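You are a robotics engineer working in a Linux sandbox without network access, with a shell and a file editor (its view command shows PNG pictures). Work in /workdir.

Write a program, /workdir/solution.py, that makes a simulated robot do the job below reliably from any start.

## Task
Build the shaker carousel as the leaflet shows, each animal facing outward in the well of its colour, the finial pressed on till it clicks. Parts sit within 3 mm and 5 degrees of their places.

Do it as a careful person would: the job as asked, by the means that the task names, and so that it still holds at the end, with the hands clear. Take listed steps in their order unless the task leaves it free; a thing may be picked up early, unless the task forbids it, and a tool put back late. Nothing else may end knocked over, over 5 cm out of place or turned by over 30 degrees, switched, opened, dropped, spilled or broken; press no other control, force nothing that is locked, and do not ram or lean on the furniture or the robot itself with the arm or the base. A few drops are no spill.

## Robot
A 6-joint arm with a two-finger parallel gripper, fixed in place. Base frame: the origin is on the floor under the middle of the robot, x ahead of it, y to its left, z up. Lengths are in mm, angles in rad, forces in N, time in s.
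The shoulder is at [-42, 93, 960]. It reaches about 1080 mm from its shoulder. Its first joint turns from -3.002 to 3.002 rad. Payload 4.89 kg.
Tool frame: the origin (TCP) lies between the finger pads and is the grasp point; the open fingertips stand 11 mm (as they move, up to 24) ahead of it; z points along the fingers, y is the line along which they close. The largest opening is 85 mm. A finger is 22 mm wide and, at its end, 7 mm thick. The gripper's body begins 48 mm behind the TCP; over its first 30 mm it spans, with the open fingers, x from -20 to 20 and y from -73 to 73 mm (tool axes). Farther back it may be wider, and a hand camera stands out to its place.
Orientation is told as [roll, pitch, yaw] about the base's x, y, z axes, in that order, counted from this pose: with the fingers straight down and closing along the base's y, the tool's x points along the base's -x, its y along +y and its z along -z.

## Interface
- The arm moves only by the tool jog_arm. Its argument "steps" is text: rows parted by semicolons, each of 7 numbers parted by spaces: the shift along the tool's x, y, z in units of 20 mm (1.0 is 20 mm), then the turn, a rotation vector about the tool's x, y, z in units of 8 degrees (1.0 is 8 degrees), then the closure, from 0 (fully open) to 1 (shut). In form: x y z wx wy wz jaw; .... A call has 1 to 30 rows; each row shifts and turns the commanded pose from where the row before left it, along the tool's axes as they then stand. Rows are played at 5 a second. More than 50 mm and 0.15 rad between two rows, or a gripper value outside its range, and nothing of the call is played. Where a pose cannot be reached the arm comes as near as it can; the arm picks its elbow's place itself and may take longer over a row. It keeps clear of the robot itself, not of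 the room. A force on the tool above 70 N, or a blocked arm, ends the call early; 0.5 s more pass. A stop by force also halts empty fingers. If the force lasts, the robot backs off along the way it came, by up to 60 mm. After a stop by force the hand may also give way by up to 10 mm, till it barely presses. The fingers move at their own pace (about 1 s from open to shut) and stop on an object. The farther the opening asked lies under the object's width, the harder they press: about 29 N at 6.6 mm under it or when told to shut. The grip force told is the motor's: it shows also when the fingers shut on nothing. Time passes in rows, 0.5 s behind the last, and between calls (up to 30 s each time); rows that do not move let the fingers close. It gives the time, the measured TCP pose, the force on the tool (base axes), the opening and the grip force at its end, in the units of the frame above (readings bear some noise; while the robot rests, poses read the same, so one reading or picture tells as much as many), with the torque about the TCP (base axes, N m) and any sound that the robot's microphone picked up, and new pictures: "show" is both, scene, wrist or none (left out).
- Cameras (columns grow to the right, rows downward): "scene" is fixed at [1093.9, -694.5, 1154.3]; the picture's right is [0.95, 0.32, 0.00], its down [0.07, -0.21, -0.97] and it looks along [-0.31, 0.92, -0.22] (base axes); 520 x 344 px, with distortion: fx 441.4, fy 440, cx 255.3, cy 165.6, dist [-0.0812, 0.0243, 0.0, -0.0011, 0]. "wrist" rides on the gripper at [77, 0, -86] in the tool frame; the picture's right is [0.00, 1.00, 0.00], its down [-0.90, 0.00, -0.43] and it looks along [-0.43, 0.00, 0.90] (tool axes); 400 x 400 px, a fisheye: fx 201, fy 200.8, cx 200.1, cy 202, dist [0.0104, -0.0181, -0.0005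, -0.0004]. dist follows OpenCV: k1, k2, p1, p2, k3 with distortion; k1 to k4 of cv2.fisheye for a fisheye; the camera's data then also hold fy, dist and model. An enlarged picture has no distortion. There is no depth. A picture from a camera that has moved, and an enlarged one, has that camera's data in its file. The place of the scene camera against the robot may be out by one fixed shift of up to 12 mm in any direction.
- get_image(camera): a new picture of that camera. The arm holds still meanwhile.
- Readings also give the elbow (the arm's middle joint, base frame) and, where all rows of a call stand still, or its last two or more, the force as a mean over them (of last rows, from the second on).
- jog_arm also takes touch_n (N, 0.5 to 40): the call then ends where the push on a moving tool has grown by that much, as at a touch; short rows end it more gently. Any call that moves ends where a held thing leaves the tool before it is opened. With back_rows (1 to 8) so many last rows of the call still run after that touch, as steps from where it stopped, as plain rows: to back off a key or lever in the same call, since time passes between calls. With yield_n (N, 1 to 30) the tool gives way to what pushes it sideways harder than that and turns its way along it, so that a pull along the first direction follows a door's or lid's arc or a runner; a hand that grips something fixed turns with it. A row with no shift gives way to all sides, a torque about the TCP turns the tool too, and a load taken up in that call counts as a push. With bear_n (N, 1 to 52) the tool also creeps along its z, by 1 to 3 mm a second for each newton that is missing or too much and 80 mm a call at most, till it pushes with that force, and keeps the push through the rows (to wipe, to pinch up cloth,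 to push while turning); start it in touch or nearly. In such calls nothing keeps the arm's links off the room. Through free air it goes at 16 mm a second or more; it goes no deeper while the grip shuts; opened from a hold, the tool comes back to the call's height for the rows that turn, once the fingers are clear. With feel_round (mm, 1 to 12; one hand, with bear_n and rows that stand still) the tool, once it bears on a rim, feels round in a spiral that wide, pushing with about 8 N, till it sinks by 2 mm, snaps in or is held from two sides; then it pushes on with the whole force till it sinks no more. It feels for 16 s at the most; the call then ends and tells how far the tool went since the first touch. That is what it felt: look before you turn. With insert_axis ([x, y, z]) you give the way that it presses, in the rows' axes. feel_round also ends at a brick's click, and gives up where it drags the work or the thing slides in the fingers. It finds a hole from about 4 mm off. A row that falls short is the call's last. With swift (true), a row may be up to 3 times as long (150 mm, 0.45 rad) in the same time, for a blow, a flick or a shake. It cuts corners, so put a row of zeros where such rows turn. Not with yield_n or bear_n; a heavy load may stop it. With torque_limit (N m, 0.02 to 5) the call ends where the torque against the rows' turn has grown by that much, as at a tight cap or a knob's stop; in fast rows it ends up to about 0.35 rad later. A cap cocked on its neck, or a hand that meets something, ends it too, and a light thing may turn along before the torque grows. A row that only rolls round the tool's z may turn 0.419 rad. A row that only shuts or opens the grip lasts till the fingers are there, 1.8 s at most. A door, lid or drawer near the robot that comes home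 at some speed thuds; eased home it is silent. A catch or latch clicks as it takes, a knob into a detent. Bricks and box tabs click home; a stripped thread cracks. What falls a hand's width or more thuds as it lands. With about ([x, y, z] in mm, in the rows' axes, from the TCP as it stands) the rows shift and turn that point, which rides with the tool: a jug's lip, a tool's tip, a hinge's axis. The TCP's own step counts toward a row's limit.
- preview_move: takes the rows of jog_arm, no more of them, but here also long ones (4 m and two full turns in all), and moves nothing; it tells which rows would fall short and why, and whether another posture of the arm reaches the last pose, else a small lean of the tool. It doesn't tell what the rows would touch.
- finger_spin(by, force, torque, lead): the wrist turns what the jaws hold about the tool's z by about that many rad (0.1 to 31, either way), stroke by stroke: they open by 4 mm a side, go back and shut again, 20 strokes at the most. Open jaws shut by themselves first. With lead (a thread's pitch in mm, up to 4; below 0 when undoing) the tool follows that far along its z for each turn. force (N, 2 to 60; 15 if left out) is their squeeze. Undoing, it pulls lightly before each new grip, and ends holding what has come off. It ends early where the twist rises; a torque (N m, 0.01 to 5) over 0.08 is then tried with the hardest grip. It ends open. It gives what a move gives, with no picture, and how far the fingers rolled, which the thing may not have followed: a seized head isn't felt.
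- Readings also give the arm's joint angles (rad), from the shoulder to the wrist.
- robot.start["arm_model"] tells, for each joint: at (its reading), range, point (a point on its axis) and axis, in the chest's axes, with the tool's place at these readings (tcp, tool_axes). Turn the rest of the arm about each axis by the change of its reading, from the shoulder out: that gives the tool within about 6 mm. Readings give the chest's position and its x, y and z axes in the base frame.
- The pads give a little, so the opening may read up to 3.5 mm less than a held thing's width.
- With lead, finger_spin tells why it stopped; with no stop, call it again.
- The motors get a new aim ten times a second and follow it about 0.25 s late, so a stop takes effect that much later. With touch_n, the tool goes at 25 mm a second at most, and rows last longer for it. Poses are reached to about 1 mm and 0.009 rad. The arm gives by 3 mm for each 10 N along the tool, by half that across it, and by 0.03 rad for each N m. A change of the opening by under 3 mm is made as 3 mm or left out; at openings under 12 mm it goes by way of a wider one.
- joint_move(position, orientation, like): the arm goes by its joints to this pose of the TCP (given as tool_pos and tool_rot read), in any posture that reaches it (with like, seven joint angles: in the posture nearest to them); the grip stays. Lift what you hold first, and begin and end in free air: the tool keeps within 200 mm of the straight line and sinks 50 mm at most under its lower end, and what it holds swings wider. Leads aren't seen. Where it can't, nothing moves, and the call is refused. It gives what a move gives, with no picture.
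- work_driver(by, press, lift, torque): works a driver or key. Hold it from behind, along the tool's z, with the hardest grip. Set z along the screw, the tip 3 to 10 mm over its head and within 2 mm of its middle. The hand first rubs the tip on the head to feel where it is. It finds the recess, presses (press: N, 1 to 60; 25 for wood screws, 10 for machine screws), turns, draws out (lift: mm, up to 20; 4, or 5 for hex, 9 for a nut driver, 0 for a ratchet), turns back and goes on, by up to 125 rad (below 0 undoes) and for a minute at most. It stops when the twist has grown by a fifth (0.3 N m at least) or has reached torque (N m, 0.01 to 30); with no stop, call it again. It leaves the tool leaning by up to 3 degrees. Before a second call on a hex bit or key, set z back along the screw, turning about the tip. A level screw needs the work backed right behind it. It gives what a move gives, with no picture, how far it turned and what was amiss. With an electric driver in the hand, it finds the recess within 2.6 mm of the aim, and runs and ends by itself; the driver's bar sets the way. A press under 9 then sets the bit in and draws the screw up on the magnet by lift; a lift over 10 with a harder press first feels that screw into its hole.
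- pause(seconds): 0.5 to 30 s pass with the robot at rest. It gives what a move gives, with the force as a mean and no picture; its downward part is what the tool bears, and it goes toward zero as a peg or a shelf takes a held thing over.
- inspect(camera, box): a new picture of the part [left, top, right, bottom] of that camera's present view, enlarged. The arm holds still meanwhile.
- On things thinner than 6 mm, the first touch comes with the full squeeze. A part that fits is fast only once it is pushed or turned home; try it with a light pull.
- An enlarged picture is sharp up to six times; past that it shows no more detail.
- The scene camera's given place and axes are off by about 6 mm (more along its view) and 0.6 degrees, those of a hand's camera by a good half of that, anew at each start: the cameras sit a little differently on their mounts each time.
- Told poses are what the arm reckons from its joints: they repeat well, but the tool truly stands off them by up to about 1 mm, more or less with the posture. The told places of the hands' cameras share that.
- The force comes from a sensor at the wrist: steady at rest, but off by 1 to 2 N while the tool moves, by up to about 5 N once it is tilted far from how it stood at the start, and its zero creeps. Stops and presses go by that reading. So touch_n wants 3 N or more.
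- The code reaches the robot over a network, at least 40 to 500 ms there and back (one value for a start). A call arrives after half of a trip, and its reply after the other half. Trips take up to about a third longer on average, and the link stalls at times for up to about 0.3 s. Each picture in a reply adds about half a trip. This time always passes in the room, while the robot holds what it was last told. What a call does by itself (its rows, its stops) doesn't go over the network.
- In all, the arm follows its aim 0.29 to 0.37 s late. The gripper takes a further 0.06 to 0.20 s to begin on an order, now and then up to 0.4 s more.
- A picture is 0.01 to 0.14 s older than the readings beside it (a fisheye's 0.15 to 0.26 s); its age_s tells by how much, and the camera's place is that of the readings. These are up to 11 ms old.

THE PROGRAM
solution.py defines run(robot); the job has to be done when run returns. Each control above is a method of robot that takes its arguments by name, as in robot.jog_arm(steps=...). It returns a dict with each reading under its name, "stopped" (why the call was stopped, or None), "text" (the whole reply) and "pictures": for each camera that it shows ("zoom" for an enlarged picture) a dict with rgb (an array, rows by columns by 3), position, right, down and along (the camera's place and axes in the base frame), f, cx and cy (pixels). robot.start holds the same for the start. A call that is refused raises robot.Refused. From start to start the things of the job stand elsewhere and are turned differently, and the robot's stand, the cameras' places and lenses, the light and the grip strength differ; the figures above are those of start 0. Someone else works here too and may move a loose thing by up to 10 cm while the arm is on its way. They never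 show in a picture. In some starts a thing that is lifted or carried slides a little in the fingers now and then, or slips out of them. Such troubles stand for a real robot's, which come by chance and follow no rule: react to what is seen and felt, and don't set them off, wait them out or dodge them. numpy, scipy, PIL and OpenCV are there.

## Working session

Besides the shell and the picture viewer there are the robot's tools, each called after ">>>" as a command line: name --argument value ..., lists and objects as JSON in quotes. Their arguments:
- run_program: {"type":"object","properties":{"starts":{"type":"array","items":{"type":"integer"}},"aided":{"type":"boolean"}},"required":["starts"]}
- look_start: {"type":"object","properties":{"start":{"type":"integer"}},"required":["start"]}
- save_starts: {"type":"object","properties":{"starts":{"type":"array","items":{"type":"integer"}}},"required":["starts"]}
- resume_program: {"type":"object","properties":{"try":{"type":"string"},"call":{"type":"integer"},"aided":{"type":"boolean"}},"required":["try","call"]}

Start 0 reads:
time_s: 0.0
tool_pos: [240.2, 396.6, 1089.8]
tool_rot: [0.0, -0.002, -0.002]
force: [0.0, 0.0, 0.0]
wrist_torque: [0.0, 0.0, 0.0]
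grip_width: 85.1
gripper_force: 0.1
joint angles: [0.833, -0.178, 0.0, 1.868, 1.691, 1.571, 0.833]
elbow: [3.9, -51.1, 1378.1]
chest position: [-0.0, 0.1, 960.2]
chest axes: [[1.0, 0.0, 0.0], [0.0, 1.0, 0.0], [0.0, 0.0, 1.0]]
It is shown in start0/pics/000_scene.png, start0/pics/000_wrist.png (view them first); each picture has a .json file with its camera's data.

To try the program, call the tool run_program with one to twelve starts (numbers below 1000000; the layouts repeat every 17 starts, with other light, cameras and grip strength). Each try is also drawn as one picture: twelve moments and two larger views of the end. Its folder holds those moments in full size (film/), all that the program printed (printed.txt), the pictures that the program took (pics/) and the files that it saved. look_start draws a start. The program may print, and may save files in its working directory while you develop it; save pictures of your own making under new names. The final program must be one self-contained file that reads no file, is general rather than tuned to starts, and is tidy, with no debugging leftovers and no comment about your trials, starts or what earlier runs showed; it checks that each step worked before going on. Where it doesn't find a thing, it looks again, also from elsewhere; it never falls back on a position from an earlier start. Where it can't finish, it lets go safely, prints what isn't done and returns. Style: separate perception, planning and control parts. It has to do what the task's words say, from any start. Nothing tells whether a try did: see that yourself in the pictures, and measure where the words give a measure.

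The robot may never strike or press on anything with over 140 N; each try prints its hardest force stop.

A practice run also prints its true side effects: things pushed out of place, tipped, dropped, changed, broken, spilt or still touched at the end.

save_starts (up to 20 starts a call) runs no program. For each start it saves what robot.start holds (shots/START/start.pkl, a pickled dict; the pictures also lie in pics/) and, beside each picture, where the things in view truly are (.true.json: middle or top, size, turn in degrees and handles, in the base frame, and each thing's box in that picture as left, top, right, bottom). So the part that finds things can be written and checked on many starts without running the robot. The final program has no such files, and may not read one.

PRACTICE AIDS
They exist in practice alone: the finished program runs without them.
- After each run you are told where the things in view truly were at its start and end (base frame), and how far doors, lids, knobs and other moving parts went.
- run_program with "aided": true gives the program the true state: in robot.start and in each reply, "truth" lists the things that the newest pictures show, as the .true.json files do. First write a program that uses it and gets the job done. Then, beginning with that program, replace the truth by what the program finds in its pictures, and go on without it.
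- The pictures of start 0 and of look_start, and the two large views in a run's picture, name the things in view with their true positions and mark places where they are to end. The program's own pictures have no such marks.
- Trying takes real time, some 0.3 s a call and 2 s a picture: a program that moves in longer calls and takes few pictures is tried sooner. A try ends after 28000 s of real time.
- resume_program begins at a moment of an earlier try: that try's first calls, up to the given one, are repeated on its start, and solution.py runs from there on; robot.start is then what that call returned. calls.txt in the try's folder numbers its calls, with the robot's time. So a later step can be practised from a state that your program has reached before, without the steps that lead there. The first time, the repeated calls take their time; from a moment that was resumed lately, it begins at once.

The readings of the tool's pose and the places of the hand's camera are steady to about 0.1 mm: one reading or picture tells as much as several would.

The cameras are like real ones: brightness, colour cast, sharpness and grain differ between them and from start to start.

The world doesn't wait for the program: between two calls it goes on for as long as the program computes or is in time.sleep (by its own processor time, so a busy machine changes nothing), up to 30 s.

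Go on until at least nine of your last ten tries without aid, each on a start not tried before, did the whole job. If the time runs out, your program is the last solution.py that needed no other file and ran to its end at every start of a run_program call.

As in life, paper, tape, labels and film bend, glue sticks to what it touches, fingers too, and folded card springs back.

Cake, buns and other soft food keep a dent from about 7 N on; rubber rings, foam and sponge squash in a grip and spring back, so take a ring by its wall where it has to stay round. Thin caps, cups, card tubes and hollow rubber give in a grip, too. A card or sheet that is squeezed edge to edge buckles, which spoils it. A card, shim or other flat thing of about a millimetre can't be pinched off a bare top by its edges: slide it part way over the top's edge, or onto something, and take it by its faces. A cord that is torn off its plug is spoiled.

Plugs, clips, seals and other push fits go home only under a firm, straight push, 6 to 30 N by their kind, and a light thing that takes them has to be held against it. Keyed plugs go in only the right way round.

```bash
cd /workdir; ls -laR . | head -50; cat start0/pics/*.json; nproc; free -g; python3 -V
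```

```text
.:
total 16
drwxr-xr-x  4 agent agent 4096 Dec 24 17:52 .
drwxr-xr-x 22 root  root  4096 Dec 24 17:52 ..
drwxr-xr-x  2 agent agent 4096 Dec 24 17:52 pics
drwxr-xr-x  3 agent agent 4096 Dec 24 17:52 start0

./pics:
total 8
drwxr-xr-x 2 agent agent 4096 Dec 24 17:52 .
drwxr-xr-x 4 agent agent 4096 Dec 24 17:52 ..

./start0:
total 12
drwxr-xr-x 3 agent agent 4096 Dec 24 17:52 .
drwxr-xr-x 4 agent agent 4096 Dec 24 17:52 ..
drwxr-xr-x 2 agent agent 4096 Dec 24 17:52 pics

./start0/pics:
total 552
drwxr-xr-x 2 agent agent   4096 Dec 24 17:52 .
drwxr-xr-x 3 agent agent   4096 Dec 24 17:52 ..
-rw-r--r-- 1 agent agent    273 Jan  1  1970 000_scene.json
-rw-r--r-- 1 agent agent 331180 Jan  1  1970 000_scene.png
-rw-r--r-- 1 agent agent    271 Jan  1  1970 000_wrist.json
-rw-r--r-- 1 agent agent 216489 Jan  1  1970 000_wrist.png
{"position": [1093.9, -694.5, 1154.3], "right": [0.9475, 0.3196, 0.0], "down": [0.0717, -0.2125, -0.9745], "along": [-0.3115, 0.9234, -0.2243], "f": 441.4, "cx": 255.3, "cy": 165.6, "fy": 440.0, "dist": [-0.0812, 0.0243, 0.0, -0.0011, 0], "model": "radial", "age_s": 0.022}{"position": [163.2, 397.6, 1175.1], "right": [0.0006, 1.0, 0.0014], "down": [0.9027, -0.0011, 0.4303], "along": [0.4303, 0.0011, -0.9027], "f": 201.0, "cx": 200.1, "cy": 202.0, "fy": 200.8, "dist": [0.0104, -0.0181, -0.0005, -0.0004], "model": "fisheye", "age_s": 0.227}2
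               total        used        free      shared  buff/cache   available
Mem:               3           0           3           0           0           3
Swap:              0           0           0
Python 3.13.15
```

View /workdir/start0/pics/000_scene.png

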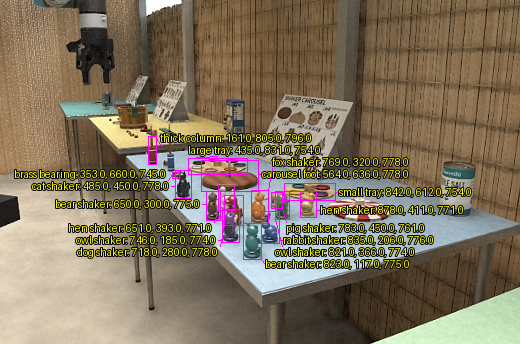

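View /workdir/start0/pics/000_wrist.png

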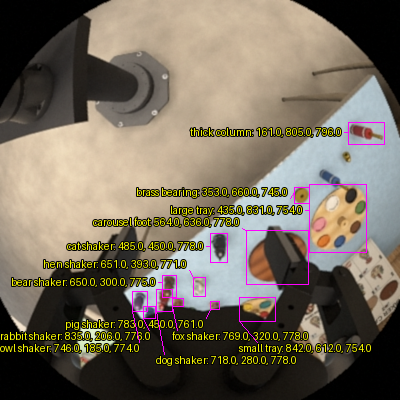

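>>> save_starts --starts '[0,1,2,3,4,5,6,7,8,9,10,11,12,13,14,15,16]'

```text
shots/0: start.pkl, pics/000_scene.true.json, pics/000_wrist.true.json
shots/1: start.pkl, pics/000_scene.true.json, pics/000_wrist.true.json
shots/2: start.pkl, pics/000_scene.true.json, pics/000_wrist.true.json
shots/3: start.pkl, pics/000_scene.true.json, pics/000_wrist.true.json
shots/4: start.pkl, pics/000_scene.true.json, pics/000_wrist.true.json
shots/5: start.pkl, pics/000_scene.true.json, pics/000_wrist.true.json
shots/6: start.pkl, pics/000_scene.true.json, pics/000_wrist.true.json
shots/7: start.pkl, pics/000_scene.true.json, pics/000_wrist.true.json
shots/8: start.pkl, pics/000_scene.true.json, pics/000_wrist.true.json
shots/9: start.pkl, pics/000_scene.true.json, pics/000_wrist.true.json
shots/10: start.pkl, pics/000_scene.true.json, pics/000_wrist.true.json
shots/11: start.pkl, pics/000_scene.true.json, pics/000_wrist.true.json
shots/12: start.pkl, pics/000_scene.true.json, pics/000_wrist.true.json
shots/13: start.pkl, pics/000_scene.true.json, pics/000_wrist.true.json
shots/14: start.pkl, pics/000_scene.true.json, pics/000_wrist.true.json
shots/15: start.pkl, pics/000_scene.true.json, pics/000_wrist.true.json
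shots/16: start.pkl, pics/000_scene.true.json, pics/000_wrist.true.json
```

>>> look_start --start 1

```text
time_s: 0.0
tool_pos: [461.7, 439.1, 1031.6]
tool_rot: [0.0, 0.0, 0.0]
force: [0.0, 0.0, 0.0]
wrist_torque: [0.0, 0.0, 0.0]
grip_width: 85.3
gripper_force: 0.2
joint angles: [0.602, 0.239, 0.0, 1.588, 1.827, 1.571, 0.602]
elbow: [138.9, 63.2, 1373.1]
chest position: [-0.0, -0.1, 960.0]
chest axes: [[1.0, 0.0, 0.0], [0.0, 1.0, 0.0], [0.0, 0.0, 1.0]]
pictures: runs/002_start1/pics/000_scene.png, runs/002_start1/pics/000_wrist.png
```

```bash
cd /workdir; cat shots/0/pics/000_scene.true.json; echo; cat shots/0/pics/000_wrist.true.json; python3 -c "
import pickle
d=pickle.load(open('shots/0/start.pkl','rb'))
for k,v in d.items():
    if k!='pictures': print(k,v)
for k,v in d['pictures'].items():
    print(k,{a:(b if a!='rgb' else b.shape) for a,b in v.items()})
"; pip list 2>/dev/null; ls shots/0/pics
```

```text
{"time_s": 0.0, "things": [{"name": "carousel foot", "centre": [564.0, 636.0, 778.0], "size": [190.0, 190.0, 76.0], "yaw": 134.0, "tilt": 0, "foot_top_z": [740.0, 816.0], "box": [201, 160, 258, 191]}, {"name": "brass bearing", "centre": [353.0, 660.0, 745.0], "size": [42.0, 42.0, 10.0], "yaw": -72.0, "tilt": 0, "foot_top_z": [740.0, 750.0], "box": [172, 172, 179, 178]}, {"name": "large tray", "centre": [435.0, 831.0, 754.0], "size": [226.0, 226.0, 28.0], "yaw": -45.0, "tilt": 0, "foot_top_z": [740.0, 768.0], "box": [188, 158, 247, 174]}, {"name": "hen shaker", "centre": [651.0, 393.0, 771.0], "size": [37.0, 40.0, 62.0], "yaw": -58.0, "tilt": 0, "foot_top_z": [740.0, 802.0], "box": [218, 185, 234, 210]}, {"name": "pig shaker", "centre": [783.0, 450.0, 761.0], "size": [37.0, 41.0, 42.0], "yaw": 55.0, "tilt": 0, "foot_top_z": [740.0, 782.0], "box": [271, 192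, 282, 208]}, {"name": "fox shaker", "centre": [769.0, 320.0, 778.0], "size": [37.0, 37.0, 77.0], "yaw": 100.0, "tilt": 0, "foot_top_z": [740.0, 817.0], "box": [251, 190, 268, 223]}, {"name": "rabbit shaker", "centre": [835.0, 206.0, 776.0], "size": [37.0, 39.0, 71.0], "yaw": -57.0, "tilt": 0, "foot_top_z": [740.0, 811.0], "box": [261, 211, 279, 243]}, {"name": "bear shaker", "centre": [650.0, 300.0, 775.0], "size": [37.0, 37.0, 70.0], "yaw": 111.0, "tilt": 0, "foot_top_z": [740.0, 810.0], "box": [206, 191, 220, 220]}, {"name": "owl shaker", "centre": [821.0, 366.0, 774.0], "size": [37.0, 37.0, 68.0], "yaw": 113.0, "tilt": 0, "foot_top_z": [740.0, 808.0], "box": [275, 191, 289, 219]}, {"name": "cat shaker", "centre": [485.0, 450.0, 778.0], "size": [37.0, 37.0, 77.0], "yaw": -21.0, "tilt": 0, "foot_top_z": [740.0, 817.0], "box": [175, 170, 191, 198]}, {"name": "thick column", "centre": [161.0, 805.0, 796.0], "size": [30.0, 30.0, 112.0], "yaw": -113.0, "tilt": 0, "foot_top_z": [740.0, 852.0], "box": [148, 136, 156, 164]}, {"name": "small tray", "centre": [842.0, 612.0, 754.0], "size": [160.0, 160.0, 28.0], "yaw": -40.0, "tilt": 0, "foot_top_z": [740.0, 768.0], "box": [284, 183, 335, 200]}, {"name": "hen shaker", "centre": [878.0, 411.0, 771.0], "size": [37.0, 40.0, 62.0], "yaw": 88.0, "tilt": 0, "foot_top_z": [740.0, 802.0], "box": [300, 191, 316, 217]}, {"name": "owl shaker", "centre": [746.0, 185.0, 774.0], "size": [37.0, 37.0, 68.0], "yaw": 101.0, "tilt": 0, "foot_top_z": [740.0, 808.0], "box": [222, 209, 239, 242]}, {"name": "dog shaker", "centre": [718.0, 280.0, 778.0], "size": [37.0, 37.0, 77.0], "yaw": -52.0, "tilt": 0, "foot_top_z": [740.0, 817.0], "box": [224, 195, 243, 225]}, {"name": "bear shaker", "centre": [823.0, 117.0, 775.0], "size": [37.0, 37.0, 70.0], "yaw":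 165.0, "tilt": 0, "foot_top_z": [740.0, 810.0], "box": [243, 223, 261, 259]}]}
{"time_s": 0.0, "things": [{"name": "carousel foot", "centre": [564.0, 636.0, 778.0], "size": [190.0, 190.0, 76.0], "yaw": 134.0, "tilt": 0, "foot_top_z": [740.0, 816.0], "box": [246, 230, 308, 284]}, {"name": "brass bearing", "centre": [353.0, 660.0, 745.0], "size": [42.0, 42.0, 10.0], "yaw": -72.0, "tilt": 0, "foot_top_z": [740.0, 750.0], "box": [294, 187, 309, 203]}, {"name": "large tray", "centre": [435.0, 831.0, 754.0], "size": [226.0, 226.0, 28.0], "yaw": -45.0, "tilt": 0, "foot_top_z": [740.0, 768.0], "box": [309, 184, 366, 252]}, {"name": "hen shaker", "centre": [651.0, 393.0, 771.0], "size": [37.0, 40.0, 62.0], "yaw": -58.0, "tilt": 0, "foot_top_z": [740.0, 802.0], "box": [193, 277, 205, 296]}, {"name": "pig shaker", "centre": [783.0, 450.0, 761.0], "size": [37.0, 41.0, 42.0], "yaw": 55.0, "tilt": 0, "foot_top_z": [740.0, 782.0], "box": [210, 301, 219, 309]}, {"name": "fox shaker", "centre": [769.0, 320.0, 778.0], "size": [37.0, 37.0, 77.0], "yaw": 100.0, "tilt": 0, "foot_top_z": [740.0, 817.0], "box": [172, 298, 183, 306]}, {"name": "rabbit shaker", "centre": [835.0, 206.0, 776.0], "size": [37.0, 39.0, 71.0], "yaw": -57.0, "tilt": 0, "foot_top_z": [740.0, 811.0], "box": [143, 306, 155, 318]}, {"name": "bear shaker", "centre": [650.0, 300.0, 775.0], "size": [37.0, 37.0, 70.0], "yaw": 111.0, "tilt": 0, "foot_top_z": [740.0, 810.0], "box": [162, 275, 176, 297]}, {"name": "owl shaker", "centre": [821.0, 366.0, 774.0], "size": [37.0, 37.0, 68.0], "yaw": 113.0, "tilt": 0, "foot_top_z": [740.0, 808.0]}, {"name": "cat shaker", "centre": [485.0, 450.0, 778.0], "size": [37.0, 37.0, 77.0], "yaw": -21.0, "tilt": 0, "foot_top_z": [740.0, 817.0], "box": [210, 233, 227, 262]}, {"name": "thick column",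 "centre": [161.0, 805.0, 796.0], "size": [30.0, 30.0, 112.0], "yaw": -113.0, "tilt": 0, "foot_top_z": [740.0, 852.0], "box": [348, 122, 384, 144]}, {"name": "small tray", "centre": [842.0, 612.0, 754.0], "size": [160.0, 160.0, 28.0], "yaw": -40.0, "tilt": 0, "foot_top_z": [740.0, 768.0], "box": [239, 297, 275, 321]}, {"name": "hen shaker", "centre": [878.0, 411.0, 771.0], "size": [37.0, 40.0, 62.0], "yaw": 88.0, "tilt": 0, "foot_top_z": [740.0, 802.0]}, {"name": "owl shaker", "centre": [746.0, 185.0, 774.0], "size": [37.0, 37.0, 68.0], "yaw": 101.0, "tilt": 0, "foot_top_z": [740.0, 808.0], "box": [132, 291, 147, 311]}, {"name": "dog shaker", "centre": [718.0, 280.0, 778.0], "size": [37.0, 37.0, 77.0], "yaw": -52.0, "tilt": 0, "foot_top_z": [740.0, 817.0], "box": [156, 289, 172, 311]}, {"name": "bear shaker", "centre": [823.0, 117.0, 775.0], "size": [37.0, 37.0, 70.0], "yaw": 165.0, "tilt": 0, "foot_top_z": [740.0, 810.0]}]}stopped None
text time_s: 0.0
tool_pos: [240.2, 396.6, 1089.8]
tool_rot: [0.0, -0.002, -0.002]
force: [0.0, 0.0, 0.0]
wrist_torque: [0.0, 0.0, 0.0]
grip_width: 85.1
gripper_force: 0.1
joint angles: [0.833, -0.178, 0.0, 1.868, 1.691, 1.571, 0.833]
elbow: [3.9, -51.1, 1378.1]
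chest position: [-0.0, 0.1, 960.2]
chest axes: [[1.0, 0.0, 0.0], [0.0, 1.0, 0.0], [0.0, 0.0, 1.0]]
time_s 0.0
tool_pos [240.2, 396.6, 1089.8]
tool_rot [0.0, -0.002, -0.002]
force [0.0, 0.0, 0.0]
wrist_torque [0.0, 0.0, 0.0]
grip_width 85.1
gripper_force 0.1
joint angles [0.833, -0.178, 0.0, 1.868, 1.691, 1.571, 0.833]
elbow [3.9, -51.1, 1378.1]
chest position [-0.0, 0.1, 960.2]
chest axes [[1.0, 0.0, 0.0], [0.0, 1.0, 0.0], [0.0, 0.0, 1.0]]
arm_model {'at': [0.83182, -0.17733, 0.0, 1.86768, 1.69192, 1.57132, 0.83287], 'range': [[-2.96706, 2.96706], [-1.65806, 1.95477], [0.0, 0.0], [0.03491, 2.86234], [-1.15192, 4.76475], [-2.96706, 2.96706], [-3.05433, 3.05433]], 'point': [[60.0, 0.0, 0.0], [-42.0, 93.0, 0.0], [-42.0, 93.0, 0.0], [4.3, -50.7, 418.3], [266.5, 237.0, 371.6], [172.6, 322.5, 371.6], [240.1, 396.5, 271.7]], 'axis': [[0.0, 0.0, 1.0], [-0.7391, 0.6735, 0.0], [0.0, 0.0, 0.0], [-0.7391, 0.6735, 0.0], [0.7391, -0.6735, 0.0], [-0.6735, -0.7391, -0.0015], [0.0014, 0.0008, -1.0]], 'slides': [False, False, False, False, False, False, False], 'tcp': [240.3, 396.6, 129.7], 'tool_axes': [[-1.0, 0.0011, -0.0014], [0.0011, 1.0, 0.0008], [0.0014, 0.0008, -1.0]]}
scene {'position': array([1093.9, -694.5, 1154.3]), 'right': array([0.9475, 0.3196, 0.    ]), 'down': array([ 0.0717, -0.2125, -0.9745]), 'along': array([-0.3115,  0.9234, -0.2243]), 'f': 441.4, 'cx': 255.3, 'cy': 165.6, 'fy': 440.0, 'dist': array([-0.0812,  0.0243,  0.    , -0.0011,  0.    ]), 'model': 'radial', 'age_s': 0.022, 'rgb': (344, 520, 3)}
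wrist {'position': array([ 163.2,  397.6, 1175.1]), 'right': array([6.0e-04, 1.0e+00, 1.4e-03]), 'down': array([ 0.9027, -0.0011,  0.4303]), 'along': array([ 0.4303,  0.0011, -0.9027]), 'f': 201.0, 'cx': 200.1, 'cy': 202.0, 'fy': 200.8, 'dist': array([ 0.0104, -0.0181, -0.0005, -0.0004]), 'model': 'fisheye', 'age_s': 0.227, 'rgb': (400, 400, 3)}
000_scene.json
000_scene.png
000_scene.true.json
000_wrist.json
000_wrist.png
000_wrist.true.json
```

View /workdir/runs/002_start1/pics/000_scene.png

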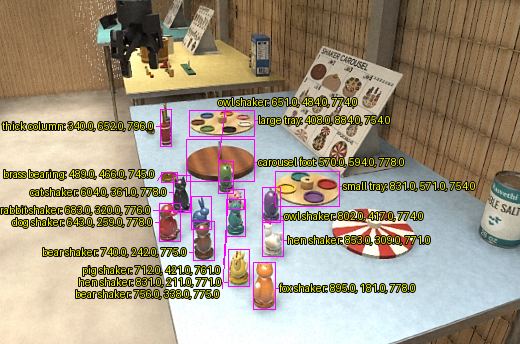

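View /workdir/runs/002_start1/pics/000_wrist.png

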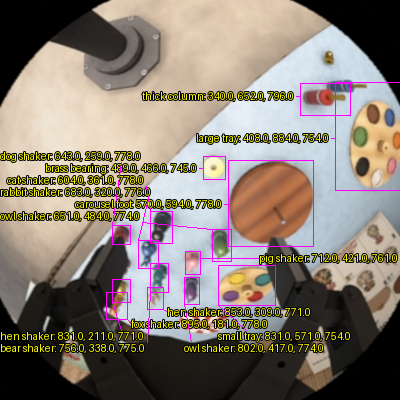

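```bash
cd /workdir; mkdir -p tmp; cat > tmp/m.py <<'E'
import pickle,numpy as np,cv2,json
from PIL import Image
ims=[];w=[]
for s in range(17):
    d=pickle.load(open(f'shots/{s}/start.pkl','rb'))
    ims.append(d['pictures']['scene']['rgb']); w.append(d['pictures']['wrist']['rgb'])
    p=d['pictures']['scene']
    print(s,d['tool_pos'],d['tool_rot'],d['chest position'],p['position'],p['along'],p['f'],p['rgb'].shape, d['pictures']['wrist']['f'],d['pictures']['wrist']['position'],d['arm_model']['point'][:2])
def grid(l,c):
    while len(l)%c: l=l+[l[0]*0]
    return np.vstack([np.hstack(l[i:i+c]) for i in range(0,len(l),c)])
Image.fromarray(grid(ims[:9],3)).save('tmp/sc1.png')
Image.fromarray(grid(ims[9:],3)).save('tmp/sc2.png')
Image.fromarray(grid(w[:16],4)).save('tmp/w1.png')
E
python3 tmp/m.py; python3 -c "
import json
for s in range(17):
    T={}
    for c in ('scene','wrist'):
        for t in json.load(open(f'/workdir/shots/{s}/pics/000_{c}.true.json'))['things']:
            T[(t['name'],tuple(t['centre']))]=t
    print(s,len(T),sorted(set(k[0] for k in T)))
"; python3 -c "import numpy,scipy,cv2,PIL;print(numpy.__version__,scipy.__version__,cv2.__version__,PIL.__version__)"; python3 -c "import torch" ; python3 -c "import sklearn"; python3 -c "import matplotlib"; which gcc g++ cc
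```

```text
0 [240.2, 396.6, 1089.8] [0.0, -0.002, -0.002] [-0.0, 0.1, 960.2] [1093.9 -694.5 1154.3] [-0.3115  0.9234 -0.2243] 441.4 (344, 520, 3) 201.0 [ 163.2  397.6 1175.1] [[60.0, 0.0, 0.0], [-42.0, 93.0, 0.0]]
1 [461.7, 439.1, 1031.6] [0.0, 0.0, 0.0] [-0.0, -0.1, 960.0] [1105.7 -280.1 1251.2] [-0.3933  0.8113 -0.4325] 407.2 (344, 520, 3) 201.0 [ 384.8  438.3 1117.5] [[60.0, 0.0, 0.0], [-18.2, 113.7, 0.0]]
2 [221.0, 476.4, 1058.4] [0.0, 0.0, 0.0] [-0.1, 0.1, 960.0] [-530.  1307.7 1298.6] [ 0.7541 -0.5617 -0.3404] 441.4 (344, 520, 3) 201.0 [ 143.9  475.9 1144. ] [[60.0, 0.0, 0.0], [-54.2, 77.4, 0.0]]
3 [419.6, 241.7, 1051.7] [0.0, 0.002, 0.0] [0.2, 0.1, 960.0] [-701.   570.  1084.3] [ 0.9731  0.0678 -0.2203] 441.4 (344, 520, 3) 201.0 [ 343.   241.9 1137.3] [[60.0, 0.0, 0.0], [22.2, 132.7, 0.0]]
4 [377.9, 333.2, 1015.8] [0.002, 0.0, -0.002] [-0.1, -0.0, 959.9] [ 847.1 -375.8 1148.6] [-0.1932  0.9435 -0.2694] 387.2 (344, 520, 3) 201.0 [ 301.   334.  1101.5] [[60.0, 0.0, 0.0], [-7.7, 120.2, 0.0]]
5 [527.2, 190.7, 1065.5] [0.0, 0.0, 0.0] [0.2, -0.1, 959.9] [-542.3  638.8 1120.1] [ 0.9544 -0.1077 -0.2785] 422.4 (344, 520, 3) 201.0 [ 449.8  191.1 1151.1] [[60.0, 0.0, 0.0], [43.7, 137.0, 0.0]]
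6 [291.2, 523.0, 1049.0] [0.0, -0.002, 0.0] [-0.1, 0.1, 960.2] [-333.2 1192.3 1123.9] [ 0.8178 -0.5052 -0.2757] 441.4 (344, 520, 3) 201.0 [ 215.1  523.2 1134.3] [[60.0, 0.0, 0.0], [-49.6, 83.8, 0.0]]
7 [564.0, -206.4, 998.9] [0.0, 0.0, 0.0] [-0.1, 0.0, 959.9] [ 336.2 -897.1 1159.3] [ 0.3821  0.8658 -0.3231] 415.0 (344, 520, 3) 201.0 [ 487.3 -205.7 1084.7] [[60.0, 0.0, 0.0], [142.1, 110.9, 0.0]]
8 [332.0, 306.7, 1087.9] [0.0, -0.002, 0.0] [0.1, -0.1, 959.9] [-450.2  487.1 1328.6] [ 0.8613  0.0127 -0.5079] 407.4 (344, 520, 3) 201.0 [ 255.9  306.7 1173.7] [[60.0, 0.0, 0.0], [-7.8, 120.2, 0.0]]
9 [544.5, 200.3, 1025.8] [0.0, 0.0, 0.0] [0.1, 0.1, 960.0] [-244.9  766.3 1266.6] [ 0.8434 -0.2889 -0.4529] 399.9 (344, 520, 3) 201.0 [ 468.5  200.9 1111.4] [[60.0, 0.0, 0.0], [41.6, 136.8, 0.0]]
10 [549.6, 108.5, 1060.2] [0.0, 0.0, 0.0] [-0.1, -0.1, 960.2] [-406.1  431.5 1333.8] [ 0.874   0.0914 -0.4773] 435.9 (344, 520, 3) 201.0 [ 473.7  109.  1145.7] [[60.0, 0.0, 0.0], [67.2, 137.8, 0.0]]
11 [388.5, 452.5, 1041.4] [0.0, 0.0, 0.0] [-0.1, 0.1, 960.1] [ 903.5 -746.7 1485.1] [-0.1668  0.8819 -0.4409] 441.4 (344, 520, 3) 201.0 [ 310.8  452.8 1127. ] [[60.0, 0.0, 0.0], [-29.0, 105.5, 0.0]]
12 [368.2, 277.4, 1078.7] [0.0, 0.0, 0.0] [0.0, 0.2, 960.2] [-684.9  885.5 1500. ] [ 0.8503 -0.22   -0.4781] 441.4 (344, 520, 3) 201.0 [ 292.2  276.9 1164.6] [[60.0, 0.0, 0.0], [5.8, 126.9, 0.0]]
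13 [547.9, -277.0, 1047.5] [0.0, 0.0, 0.0] [-0.0, -0.1, 960.1] [ 357.  1044.6 1361.3] [ 0.3638 -0.7502 -0.5522] 359.4 (344, 520, 3) 201.0 [ 471.9 -276.7 1133.1] [[60.0, 0.0, 0.0], [154.8, 100.2, 0.0]]
14 [528.4, 187.7, 1052.4] [0.002, -0.002, 0.002] [0.1, 0.1, 959.9] [-316.1 1106.  1299.5] [ 0.723  -0.4883 -0.4886] 379.2 (344, 520, 3) 201.0 [ 452.1  187.4 1138.1] [[60.0, 0.0, 0.0], [44.6, 137.1, 0.0]]
15 [478.6, 394.6, 1033.3] [0.0, 0.0, 0.0] [-0.0, 0.0, 960.1] [ 656.5 -336.3 1233. ] [-0.0254  0.906  -0.4224] 406.0 (344, 520, 3) 201.0 [ 401.3  394.5 1119.4] [[60.0, 0.0, 0.0], [-8.7, 119.7, 0.0]]
16 [581.3, 139.2, 1074.5] [0.0, 0.0, 0.0] [-0.0, 0.1, 959.9] [1030.  -568.2 1279.9] [-0.2699  0.8623 -0.4284] 407.8 (344, 520, 3) 201.0 [ 505.4  139.9 1159.7] [[60.0, 0.0, 0.0], [58.6, 138.0, 0.0]]
0 16 ['bear shaker', 'brass bearing', 'carousel foot', 'cat shaker', 'dog shaker', 'fox shaker', 'hen shaker', 'large tray', 'owl shaker', 'pig shaker', 'rabbit shaker', 'small tray', 'thick column']
1 16 ['bear shaker', 'brass bearing', 'carousel foot', 'cat shaker', 'dog shaker', 'fox shaker', 'hen shaker', 'large tray', 'owl shaker', 'pig shaker', 'rabbit shaker', 'small tray', 'thick column']
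2 16 ['bear shaker', 'brass bearing', 'carousel foot', 'cat shaker', 'dog shaker', 'fox shaker', 'hen shaker', 'large tray', 'owl shaker', 'pig shaker', 'rabbit shaker', 'small tray', 'thick column']
3 16 ['bear shaker', 'brass bearing', 'carousel foot', 'cat shaker', 'dog shaker', 'fox shaker', 'hen shaker', 'large tray', 'owl shaker', 'pig shaker', 'rabbit shaker', 'small tray', 'thick column']
4 16 ['bear shaker', 'brass bearing', 'carousel foot', 'cat shaker', 'dog shaker', 'fox shaker', 'hen shaker', 'large tray', 'owl shaker', 'pig shaker', 'rabbit shaker', 'small tray', 'thick column']
5 16 ['bear shaker', 'brass bearing', 'carousel foot', 'cat shaker', 'dog shaker', 'fox shaker', 'hen shaker', 'large tray', 'owl shaker', 'pig shaker', 'rabbit shaker', 'small tray', 'thick column']
6 16 ['bear shaker', 'brass bearing', 'carousel foot', 'cat shaker', 'dog shaker', 'fox shaker', 'hen shaker', 'large tray', 'owl shaker', 'pig shaker', 'rabbit shaker', 'small tray', 'thick column']
7 16 ['bear shaker', 'brass bearing', 'carousel foot', 'cat shaker', 'dog shaker', 'fox shaker', 'hen shaker', 'large tray', 'owl shaker', 'pig shaker', 'rabbit shaker', 'small tray', 'thick column']
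8 16 ['bear shaker', 'brass bearing', 'carousel foot', 'cat shaker', 'dog shaker', 'fox shaker', 'hen shaker', 'large tray', 'owl shaker', 'pig shaker', 'rabbit shaker', 'small tray', 'thick column']
9 16 ['bear shaker', 'brass bearing', 'carousel foot', 'cat shaker', 'dog shaker', 'fox shaker', 'hen shaker', 'large tray', 'owl shaker', 'pig shaker', 'rabbit shaker', 'small tray', 'thick column']
10 16 ['bear shaker', 'brass bearing', 'carousel foot', 'cat shaker', 'dog shaker', 'fox shaker', 'hen shaker', 'large tray', 'owl shaker', 'pig shaker', 'rabbit shaker', 'small tray', 'thick column']
11 16 ['bear shaker', 'brass bearing', 'carousel foot', 'cat shaker', 'dog shaker', 'fox shaker', 'hen shaker', 'large tray', 'owl shaker', 'pig shaker', 'rabbit shaker', 'small tray', 'thick column']
12 16 ['bear shaker', 'brass bearing', 'carousel foot', 'cat shaker', 'dog shaker', 'fox shaker', 'hen shaker', 'large tray', 'owl shaker', 'pig shaker', 'rabbit shaker', 'small tray', 'thick column']
13 16 ['bear shaker', 'brass bearing', 'carousel foot', 'cat shaker', 'dog shaker', 'fox shaker', 'hen shaker', 'large tray', 'owl shaker', 'pig shaker', 'rabbit shaker', 'small tray', 'thick column']
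14 16 ['bear shaker', 'brass bearing', 'carousel foot', 'cat shaker', 'dog shaker', 'fox shaker', 'hen shaker', 'large tray', 'owl shaker', 'pig shaker', 'rabbit shaker', 'small tray', 'thick column']
15 16 ['bear shaker', 'brass bearing', 'carousel foot', 'cat shaker', 'dog shaker', 'fox shaker', 'hen shaker', 'large tray', 'owl shaker', 'pig shaker', 'rabbit shaker', 'small tray', 'thick column']
16 16 ['bear shaker', 'brass bearing', 'carousel foot', 'cat shaker', 'dog shaker', 'fox shaker', 'hen shaker', 'large tray', 'owl shaker', 'pig shaker', 'rabbit shaker', 'small tray', 'thick column']
2.3.5 1.16.1 4.12.0 12.3.0Traceback (most recent call last):
  File "<string>", line 1, in <module>
    import torch
ModuleNotFoundError: No module named 'torch'
Traceback (most recent call last):
  File "<string>", line 1, in <module>
    import sklearn
ModuleNotFoundError: No module named 'sklearn'
Traceback (most recent call last):
  File "<string>", line 1, in <module>
    import matplotlib
ModuleNotFoundError: No module named 'matplotlib'
which: no gcc in (/usr/local/sbin:/usr/local/bin:/usr/sbin:/usr/bin:/sbin:/bin)
which: no g++ in (/usr/local/sbin:/usr/local/bin:/usr/sbin:/usr/bin:/sbin:/bin)
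which: no cc in (/usr/local/sbin:/usr/local/bin:/usr/sbin:/usr/bin:/sbin:/bin)
```

View /workdir/tmp/sc1.png

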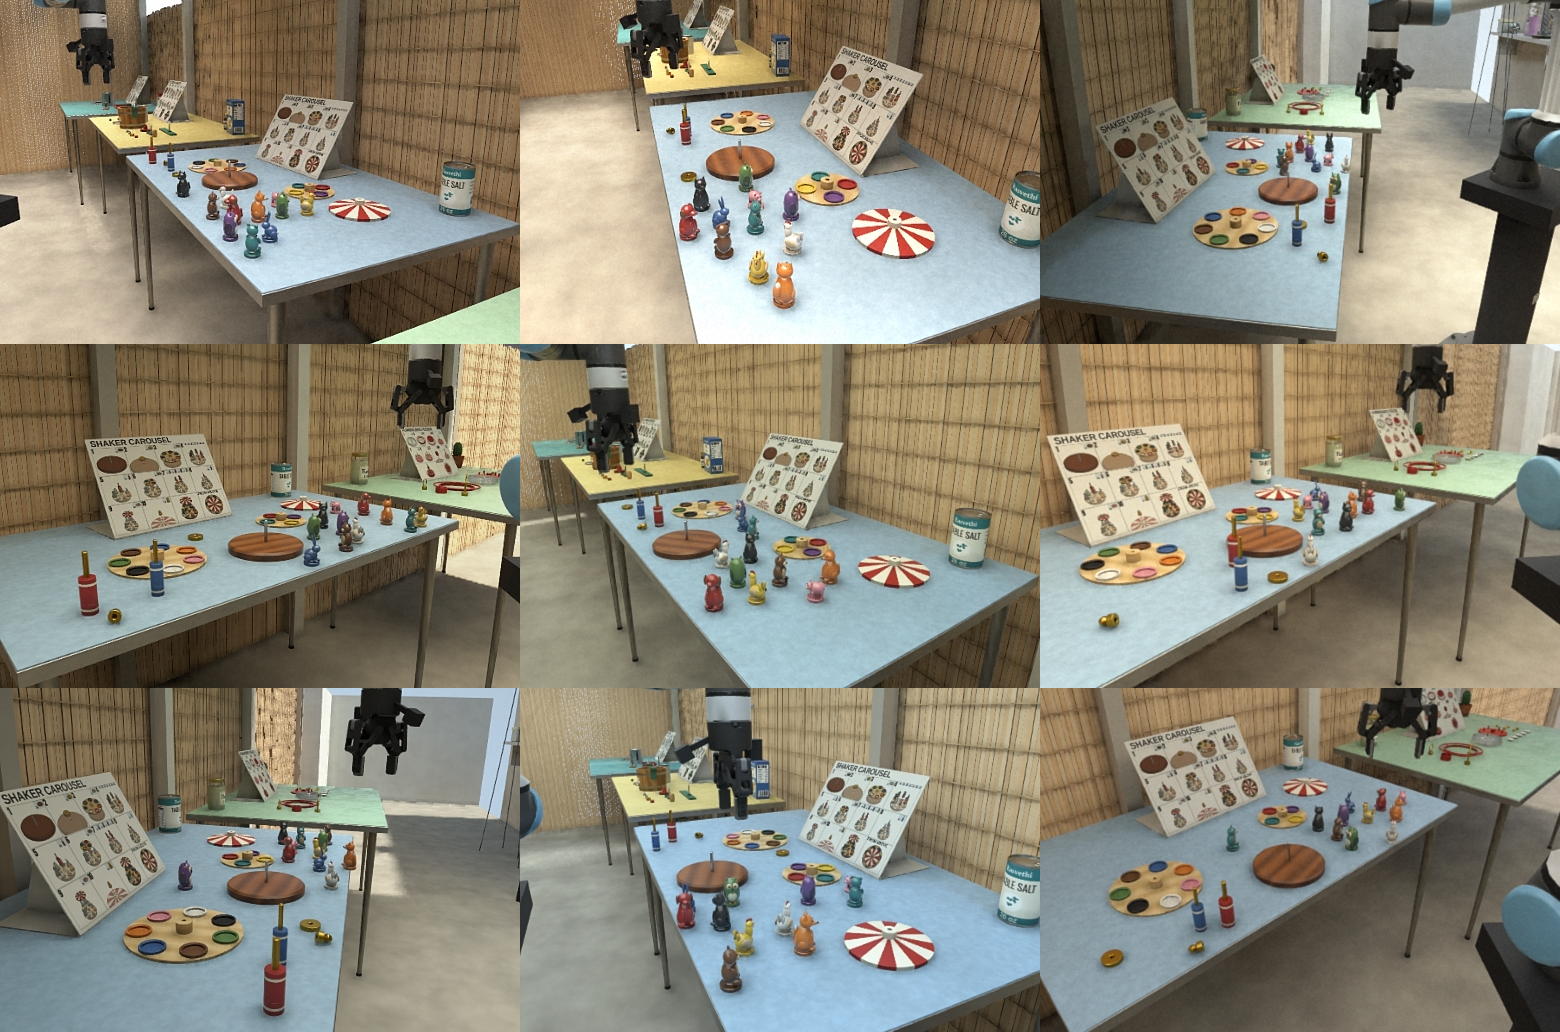

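View /workdir/tmp/sc2.png

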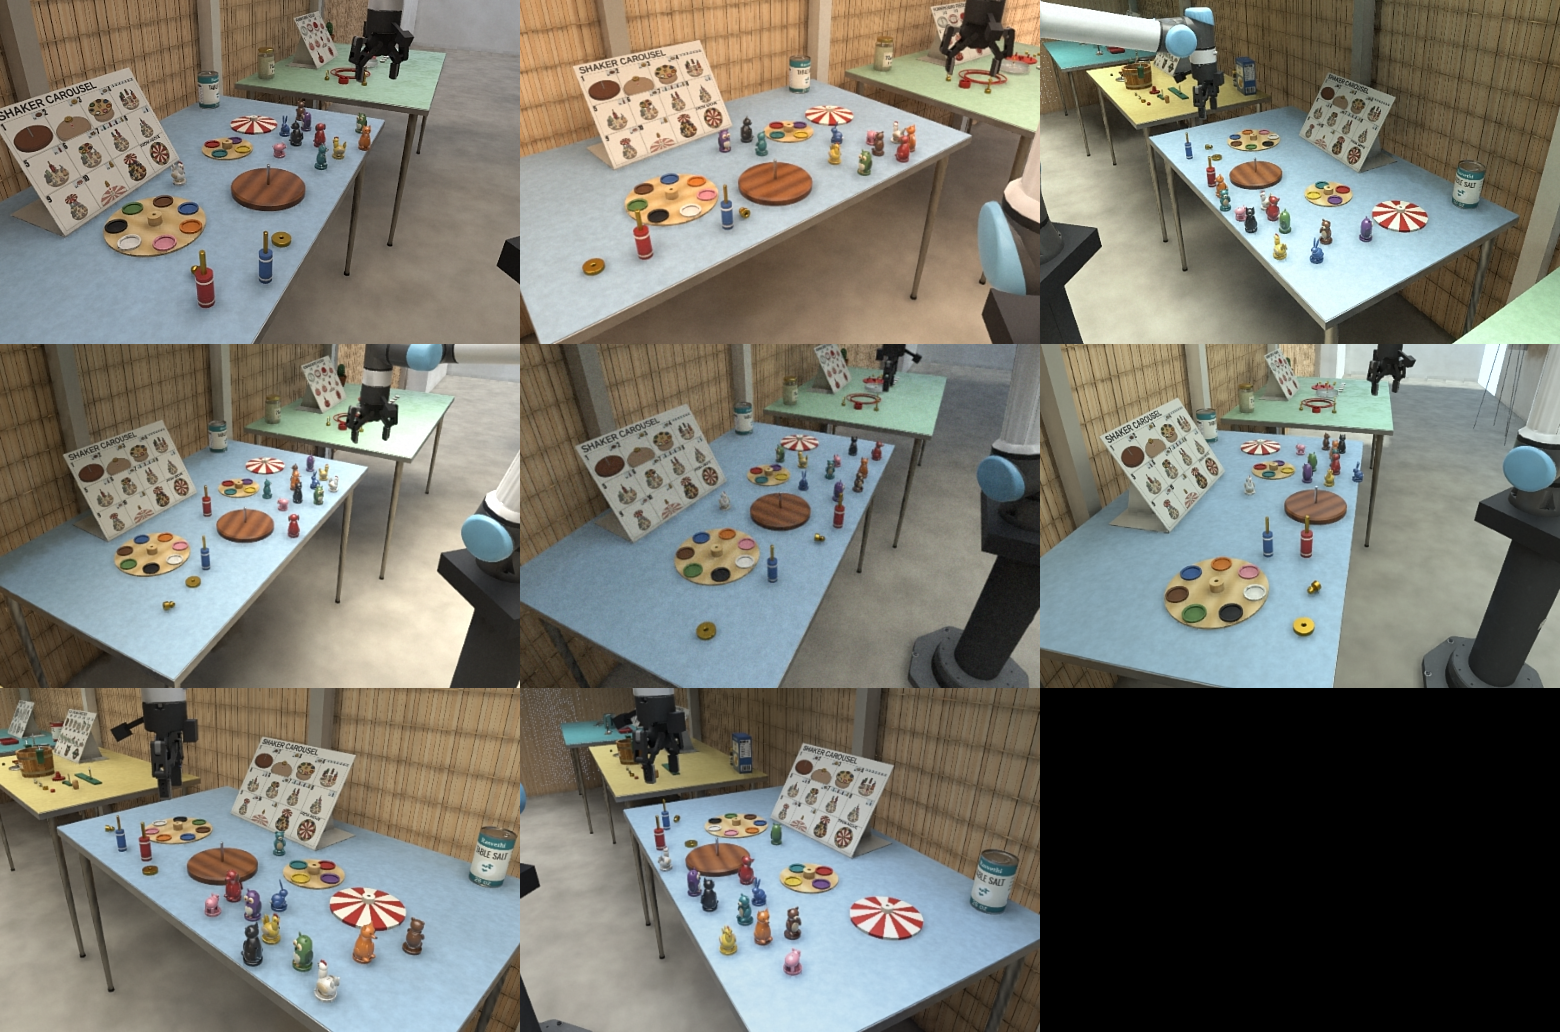

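View /workdir/tmp/w1.png

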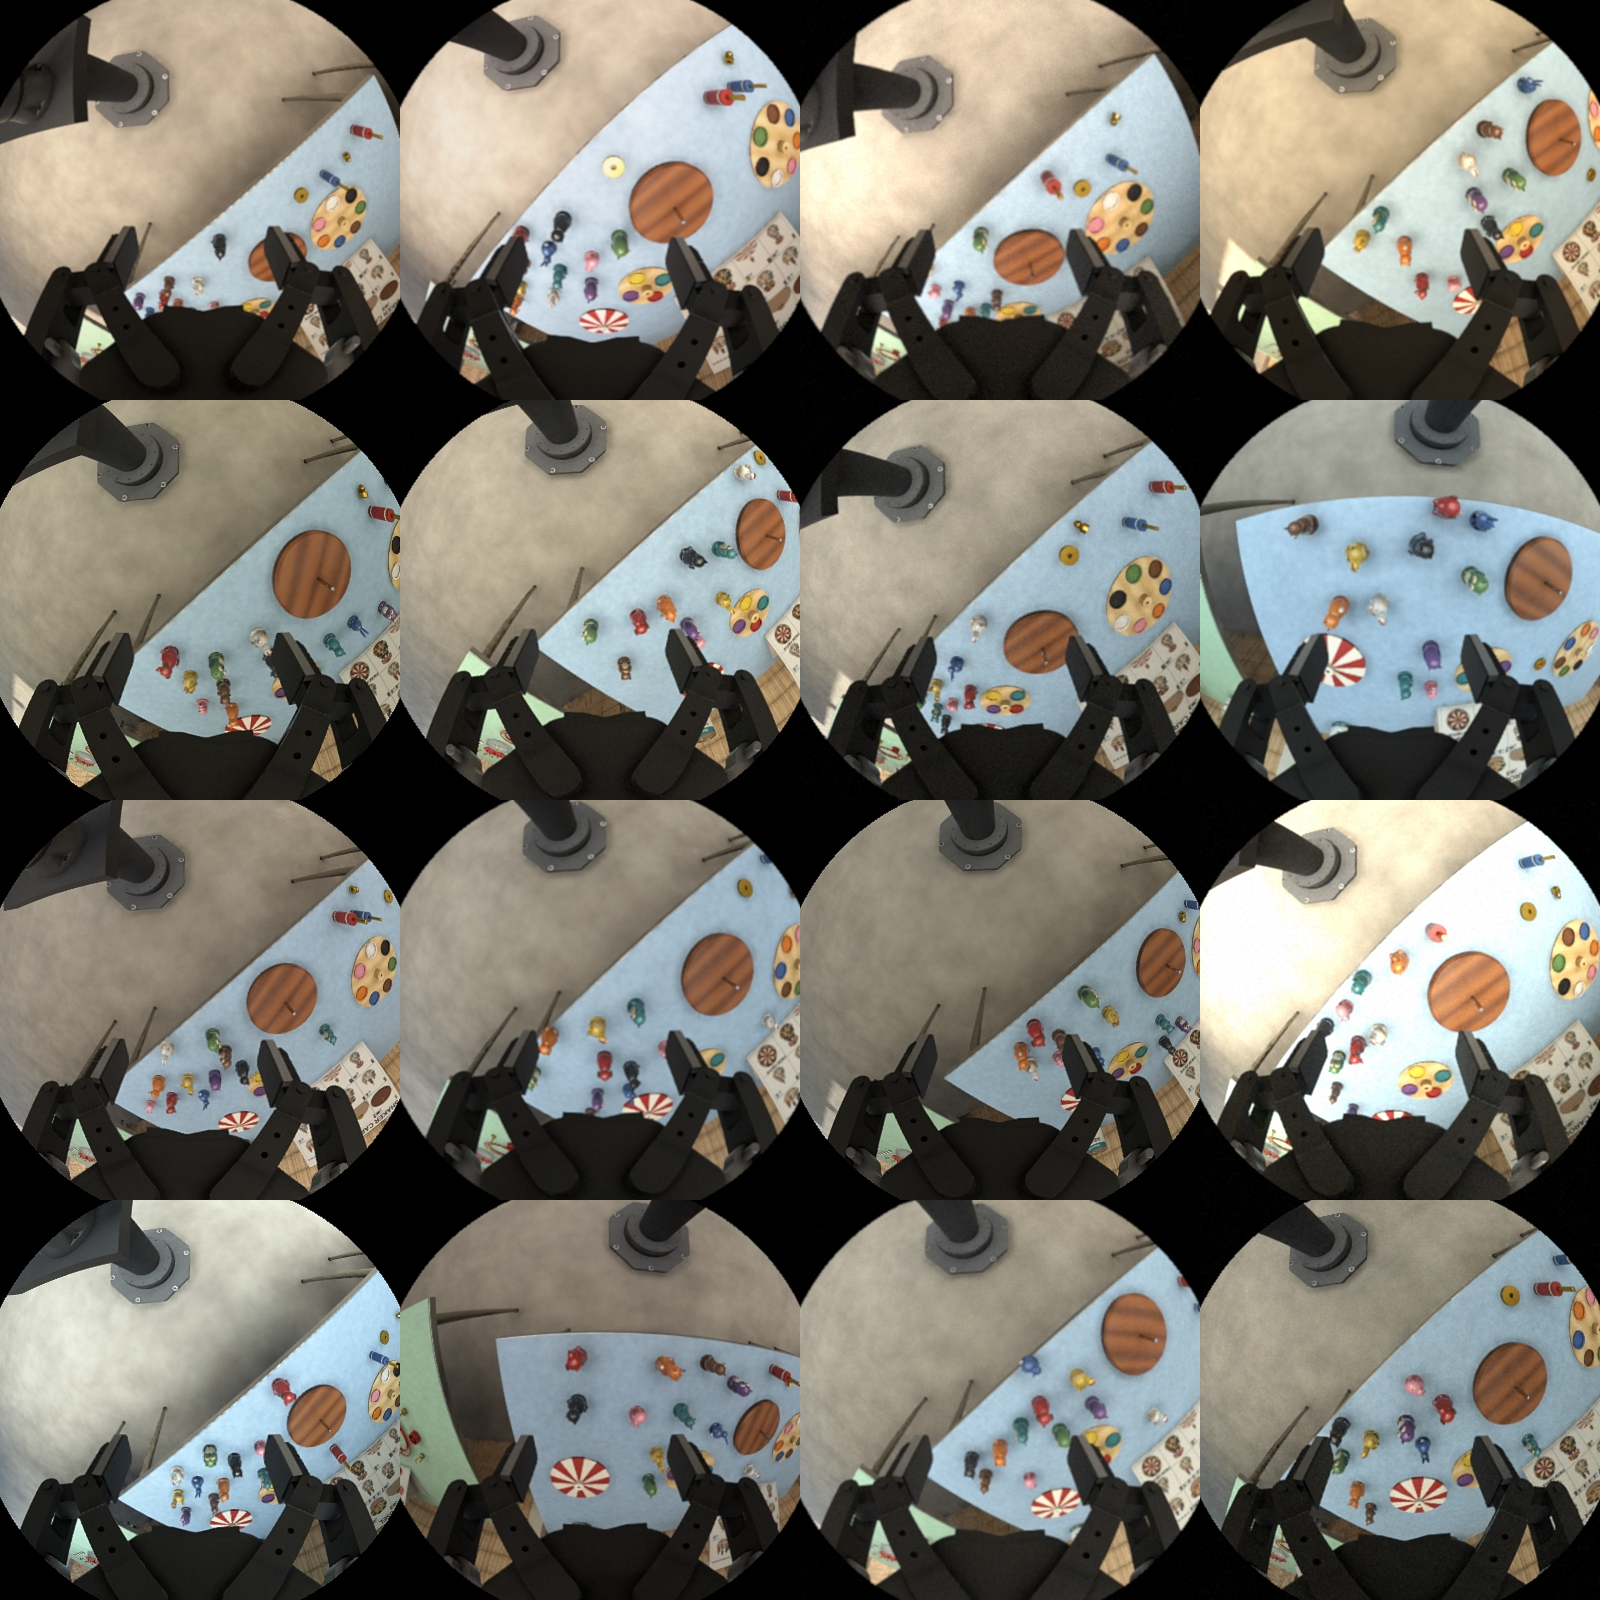

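```bash
cd /workdir; python3 -c "
import json
for s in range(17):
    T={}
    for c in ('scene','wrist'):
        for t in json.load(open(f'/workdir/shots/{s}/pics/000_{c}.true.json'))['things']:
            T[(t['name'],tuple(t['centre']))]=t
    print(s,[(k[0],k[1][:2],t['yaw']) for k,t in T.items() if 'shaker' not in k[0]])
"
cat > solution.py <<'E'
import numpy as np
from scipy.spatial.transform import Rotation as Rot
R0=np.diag([-1.,1,-1])
def rot_of(rpy): return Rot.from_euler('xyz',rpy).as_matrix()@R0
def run(robot):
    r=robot.inspect(camera='scene',box=[0,70,180,210])
    print(r['text']); print({k:(v if k!='rgb' else v.shape) for k,v in r['pictures']['zoom'].items()})
    for b in ([0,80,90,150],[70,75,160,145],[10,130,100,205],[85,120,175,190]):
        robot.inspect(camera='scene',box=b)
    r=robot.inspect(camera='wrist',box=[150,150,250,250])
    print(r['text']); print({k:(v if k!='rgb' else v.shape) for k,v in r['pictures']['zoom'].items()})
    print(robot.start.get('truth'))
    print(dir(robot))
E
```

```text
0 [('carousel foot', (564.0, 636.0), 134.0), ('brass bearing', (353.0, 660.0), -72.0), ('large tray', (435.0, 831.0), -45.0), ('thick column', (161.0, 805.0), -113.0), ('small tray', (842.0, 612.0), -40.0)]
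1 [('carousel foot', (570.0, 594.0), -45.0), ('brass bearing', (489.0, 466.0), -50.0), ('large tray', (408.0, 884.0), 97.0), ('thick column', (340.0, 652.0), -92.0), ('small tray', (831.0, 571.0), -52.0)]
2 [('carousel foot', (505.0, 554.0), -51.0), ('brass bearing', (303.0, 664.0), 160.0), ('large tray', (394.0, 806.0), -46.0), ('thick column', (278.0, 578.0), -89.0), ('small tray', (781.0, 541.0), -45.0)]
3 [('carousel foot', (364.0, 619.0), -52.0), ('brass bearing', (443.0, 814.0), 57.0), ('large tray', (249.0, 862.0), -51.0), ('thick column', (-21.0, 903.0), -42.0), ('small tray', (653.0, 586.0), -50.0)]
4 [('carousel foot', (415.0, 566.0), 178.0), ('brass bearing', (28.0, 890.0), 22.0), ('large tray', (322.0, 920.0), 43.0), ('thick column', (251.0, 718.0), 154.0), ('small tray', (733.0, 614.0), -51.0)]
5 [('carousel foot', (456.0, 607.0), -45.0), ('brass bearing', (246.0, 590.0), -91.0), ('large tray', (363.0, 903.0), -113.0), ('thick column', (329.0, 676.0), 168.0), ('small tray', (690.0, 636.0), -44.0)]
6 [('carousel foot', (516.0, 625.0), -46.0), ('brass bearing', (294.0, 664.0), -130.0), ('large tray', (392.0, 891.0), 52.0), ('thick column', (108.0, 877.0), 151.0), ('small tray', (752.0, 538.0), -45.0)]
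7 [('carousel foot', (601.0, 101.0), 71.0), ('brass bearing', (854.0, 204.0), -132.0), ('large tray', (831.0, 377.0), 177.0), ('thick column', (568.0, 489.0), -133.0), ('small tray', (853.0, 14.0), 104.0)]
8 [('carousel foot', (451.0, 520.0), -27.0), ('brass bearing', (112.0, 857.0), -27.0), ('large tray', (356.0, 843.0), -50.0), ('thick column', (225.0, 645.0), -158.0), ('small tray', (748.0, 550.0), -35.0)]
9 [('carousel foot', (580.0, 460.0), -41.0), ('brass bearing', (375.0, 505.0), -80.0), ('large tray', (521.0, 750.0), -134.0), ('thick column', (258.0, 691.0), -72.0), ('small tray', (862.0, 493.0), -41.0)]
10 [('carousel foot', (551.0, 538.0), 138.0), ('brass bearing', (198.0, 857.0), 85.0), ('large tray', (461.0, 782.0), -42.0), ('thick column', (250.0, 770.0), 91.0), ('small tray', (883.0, 532.0), -37.0)]
11 [('carousel foot', (479.0, 612.0), -48.0), ('brass bearing', (284.0, 731.0), 154.0), ('large tray', (377.0, 933.0), 112.0), ('thick column', (346.0, 521.0), -4.0), ('small tray', (751.0, 532.0), -59.0)]
12 [('carousel foot', (540.0, 601.0), -31.0), ('brass bearing', (288.0, 807.0), -163.0), ('large tray', (461.0, 907.0), -44.0), ('thick column', (658.0, 708.0), 35.0), ('small tray', (832.0, 558.0), -49.0)]
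13 [('carousel foot', (747.0, 198.0), 175.0), ('brass bearing', (698.0, 674.0), 10.0), ('large tray', (814.0, 453.0), -90.0), ('thick column', (563.0, 188.0), 10.0), ('small tray', (890.0, -8.0), -92.0)]
14 [('carousel foot', (471.0, 492.0), 97.0), ('brass bearing', (98.0, 796.0), 24.0), ('large tray', (291.0, 892.0), -44.0), ('thick column', (295.0, 651.0), 46.0), ('small tray', (785.0, 452.0), -50.0)]
15 [('carousel foot', (540.0, 639.0), -40.0), ('brass bearing', (352.0, 608.0), -172.0), ('large tray', (366.0, 904.0), -122.0), ('thick column', (321.0, 685.0), 55.0), ('small tray', (781.0, 612.0), -45.0)]
16 [('carousel foot', (566.0, 404.0), -48.0), ('brass bearing', (434.0, 486.0), -97.0), ('large tray', (511.0, 684.0), -41.0), ('thick column', (356.0, 432.0), 115.0), ('small tray', (845.0, 383.0), -40.0)]
```

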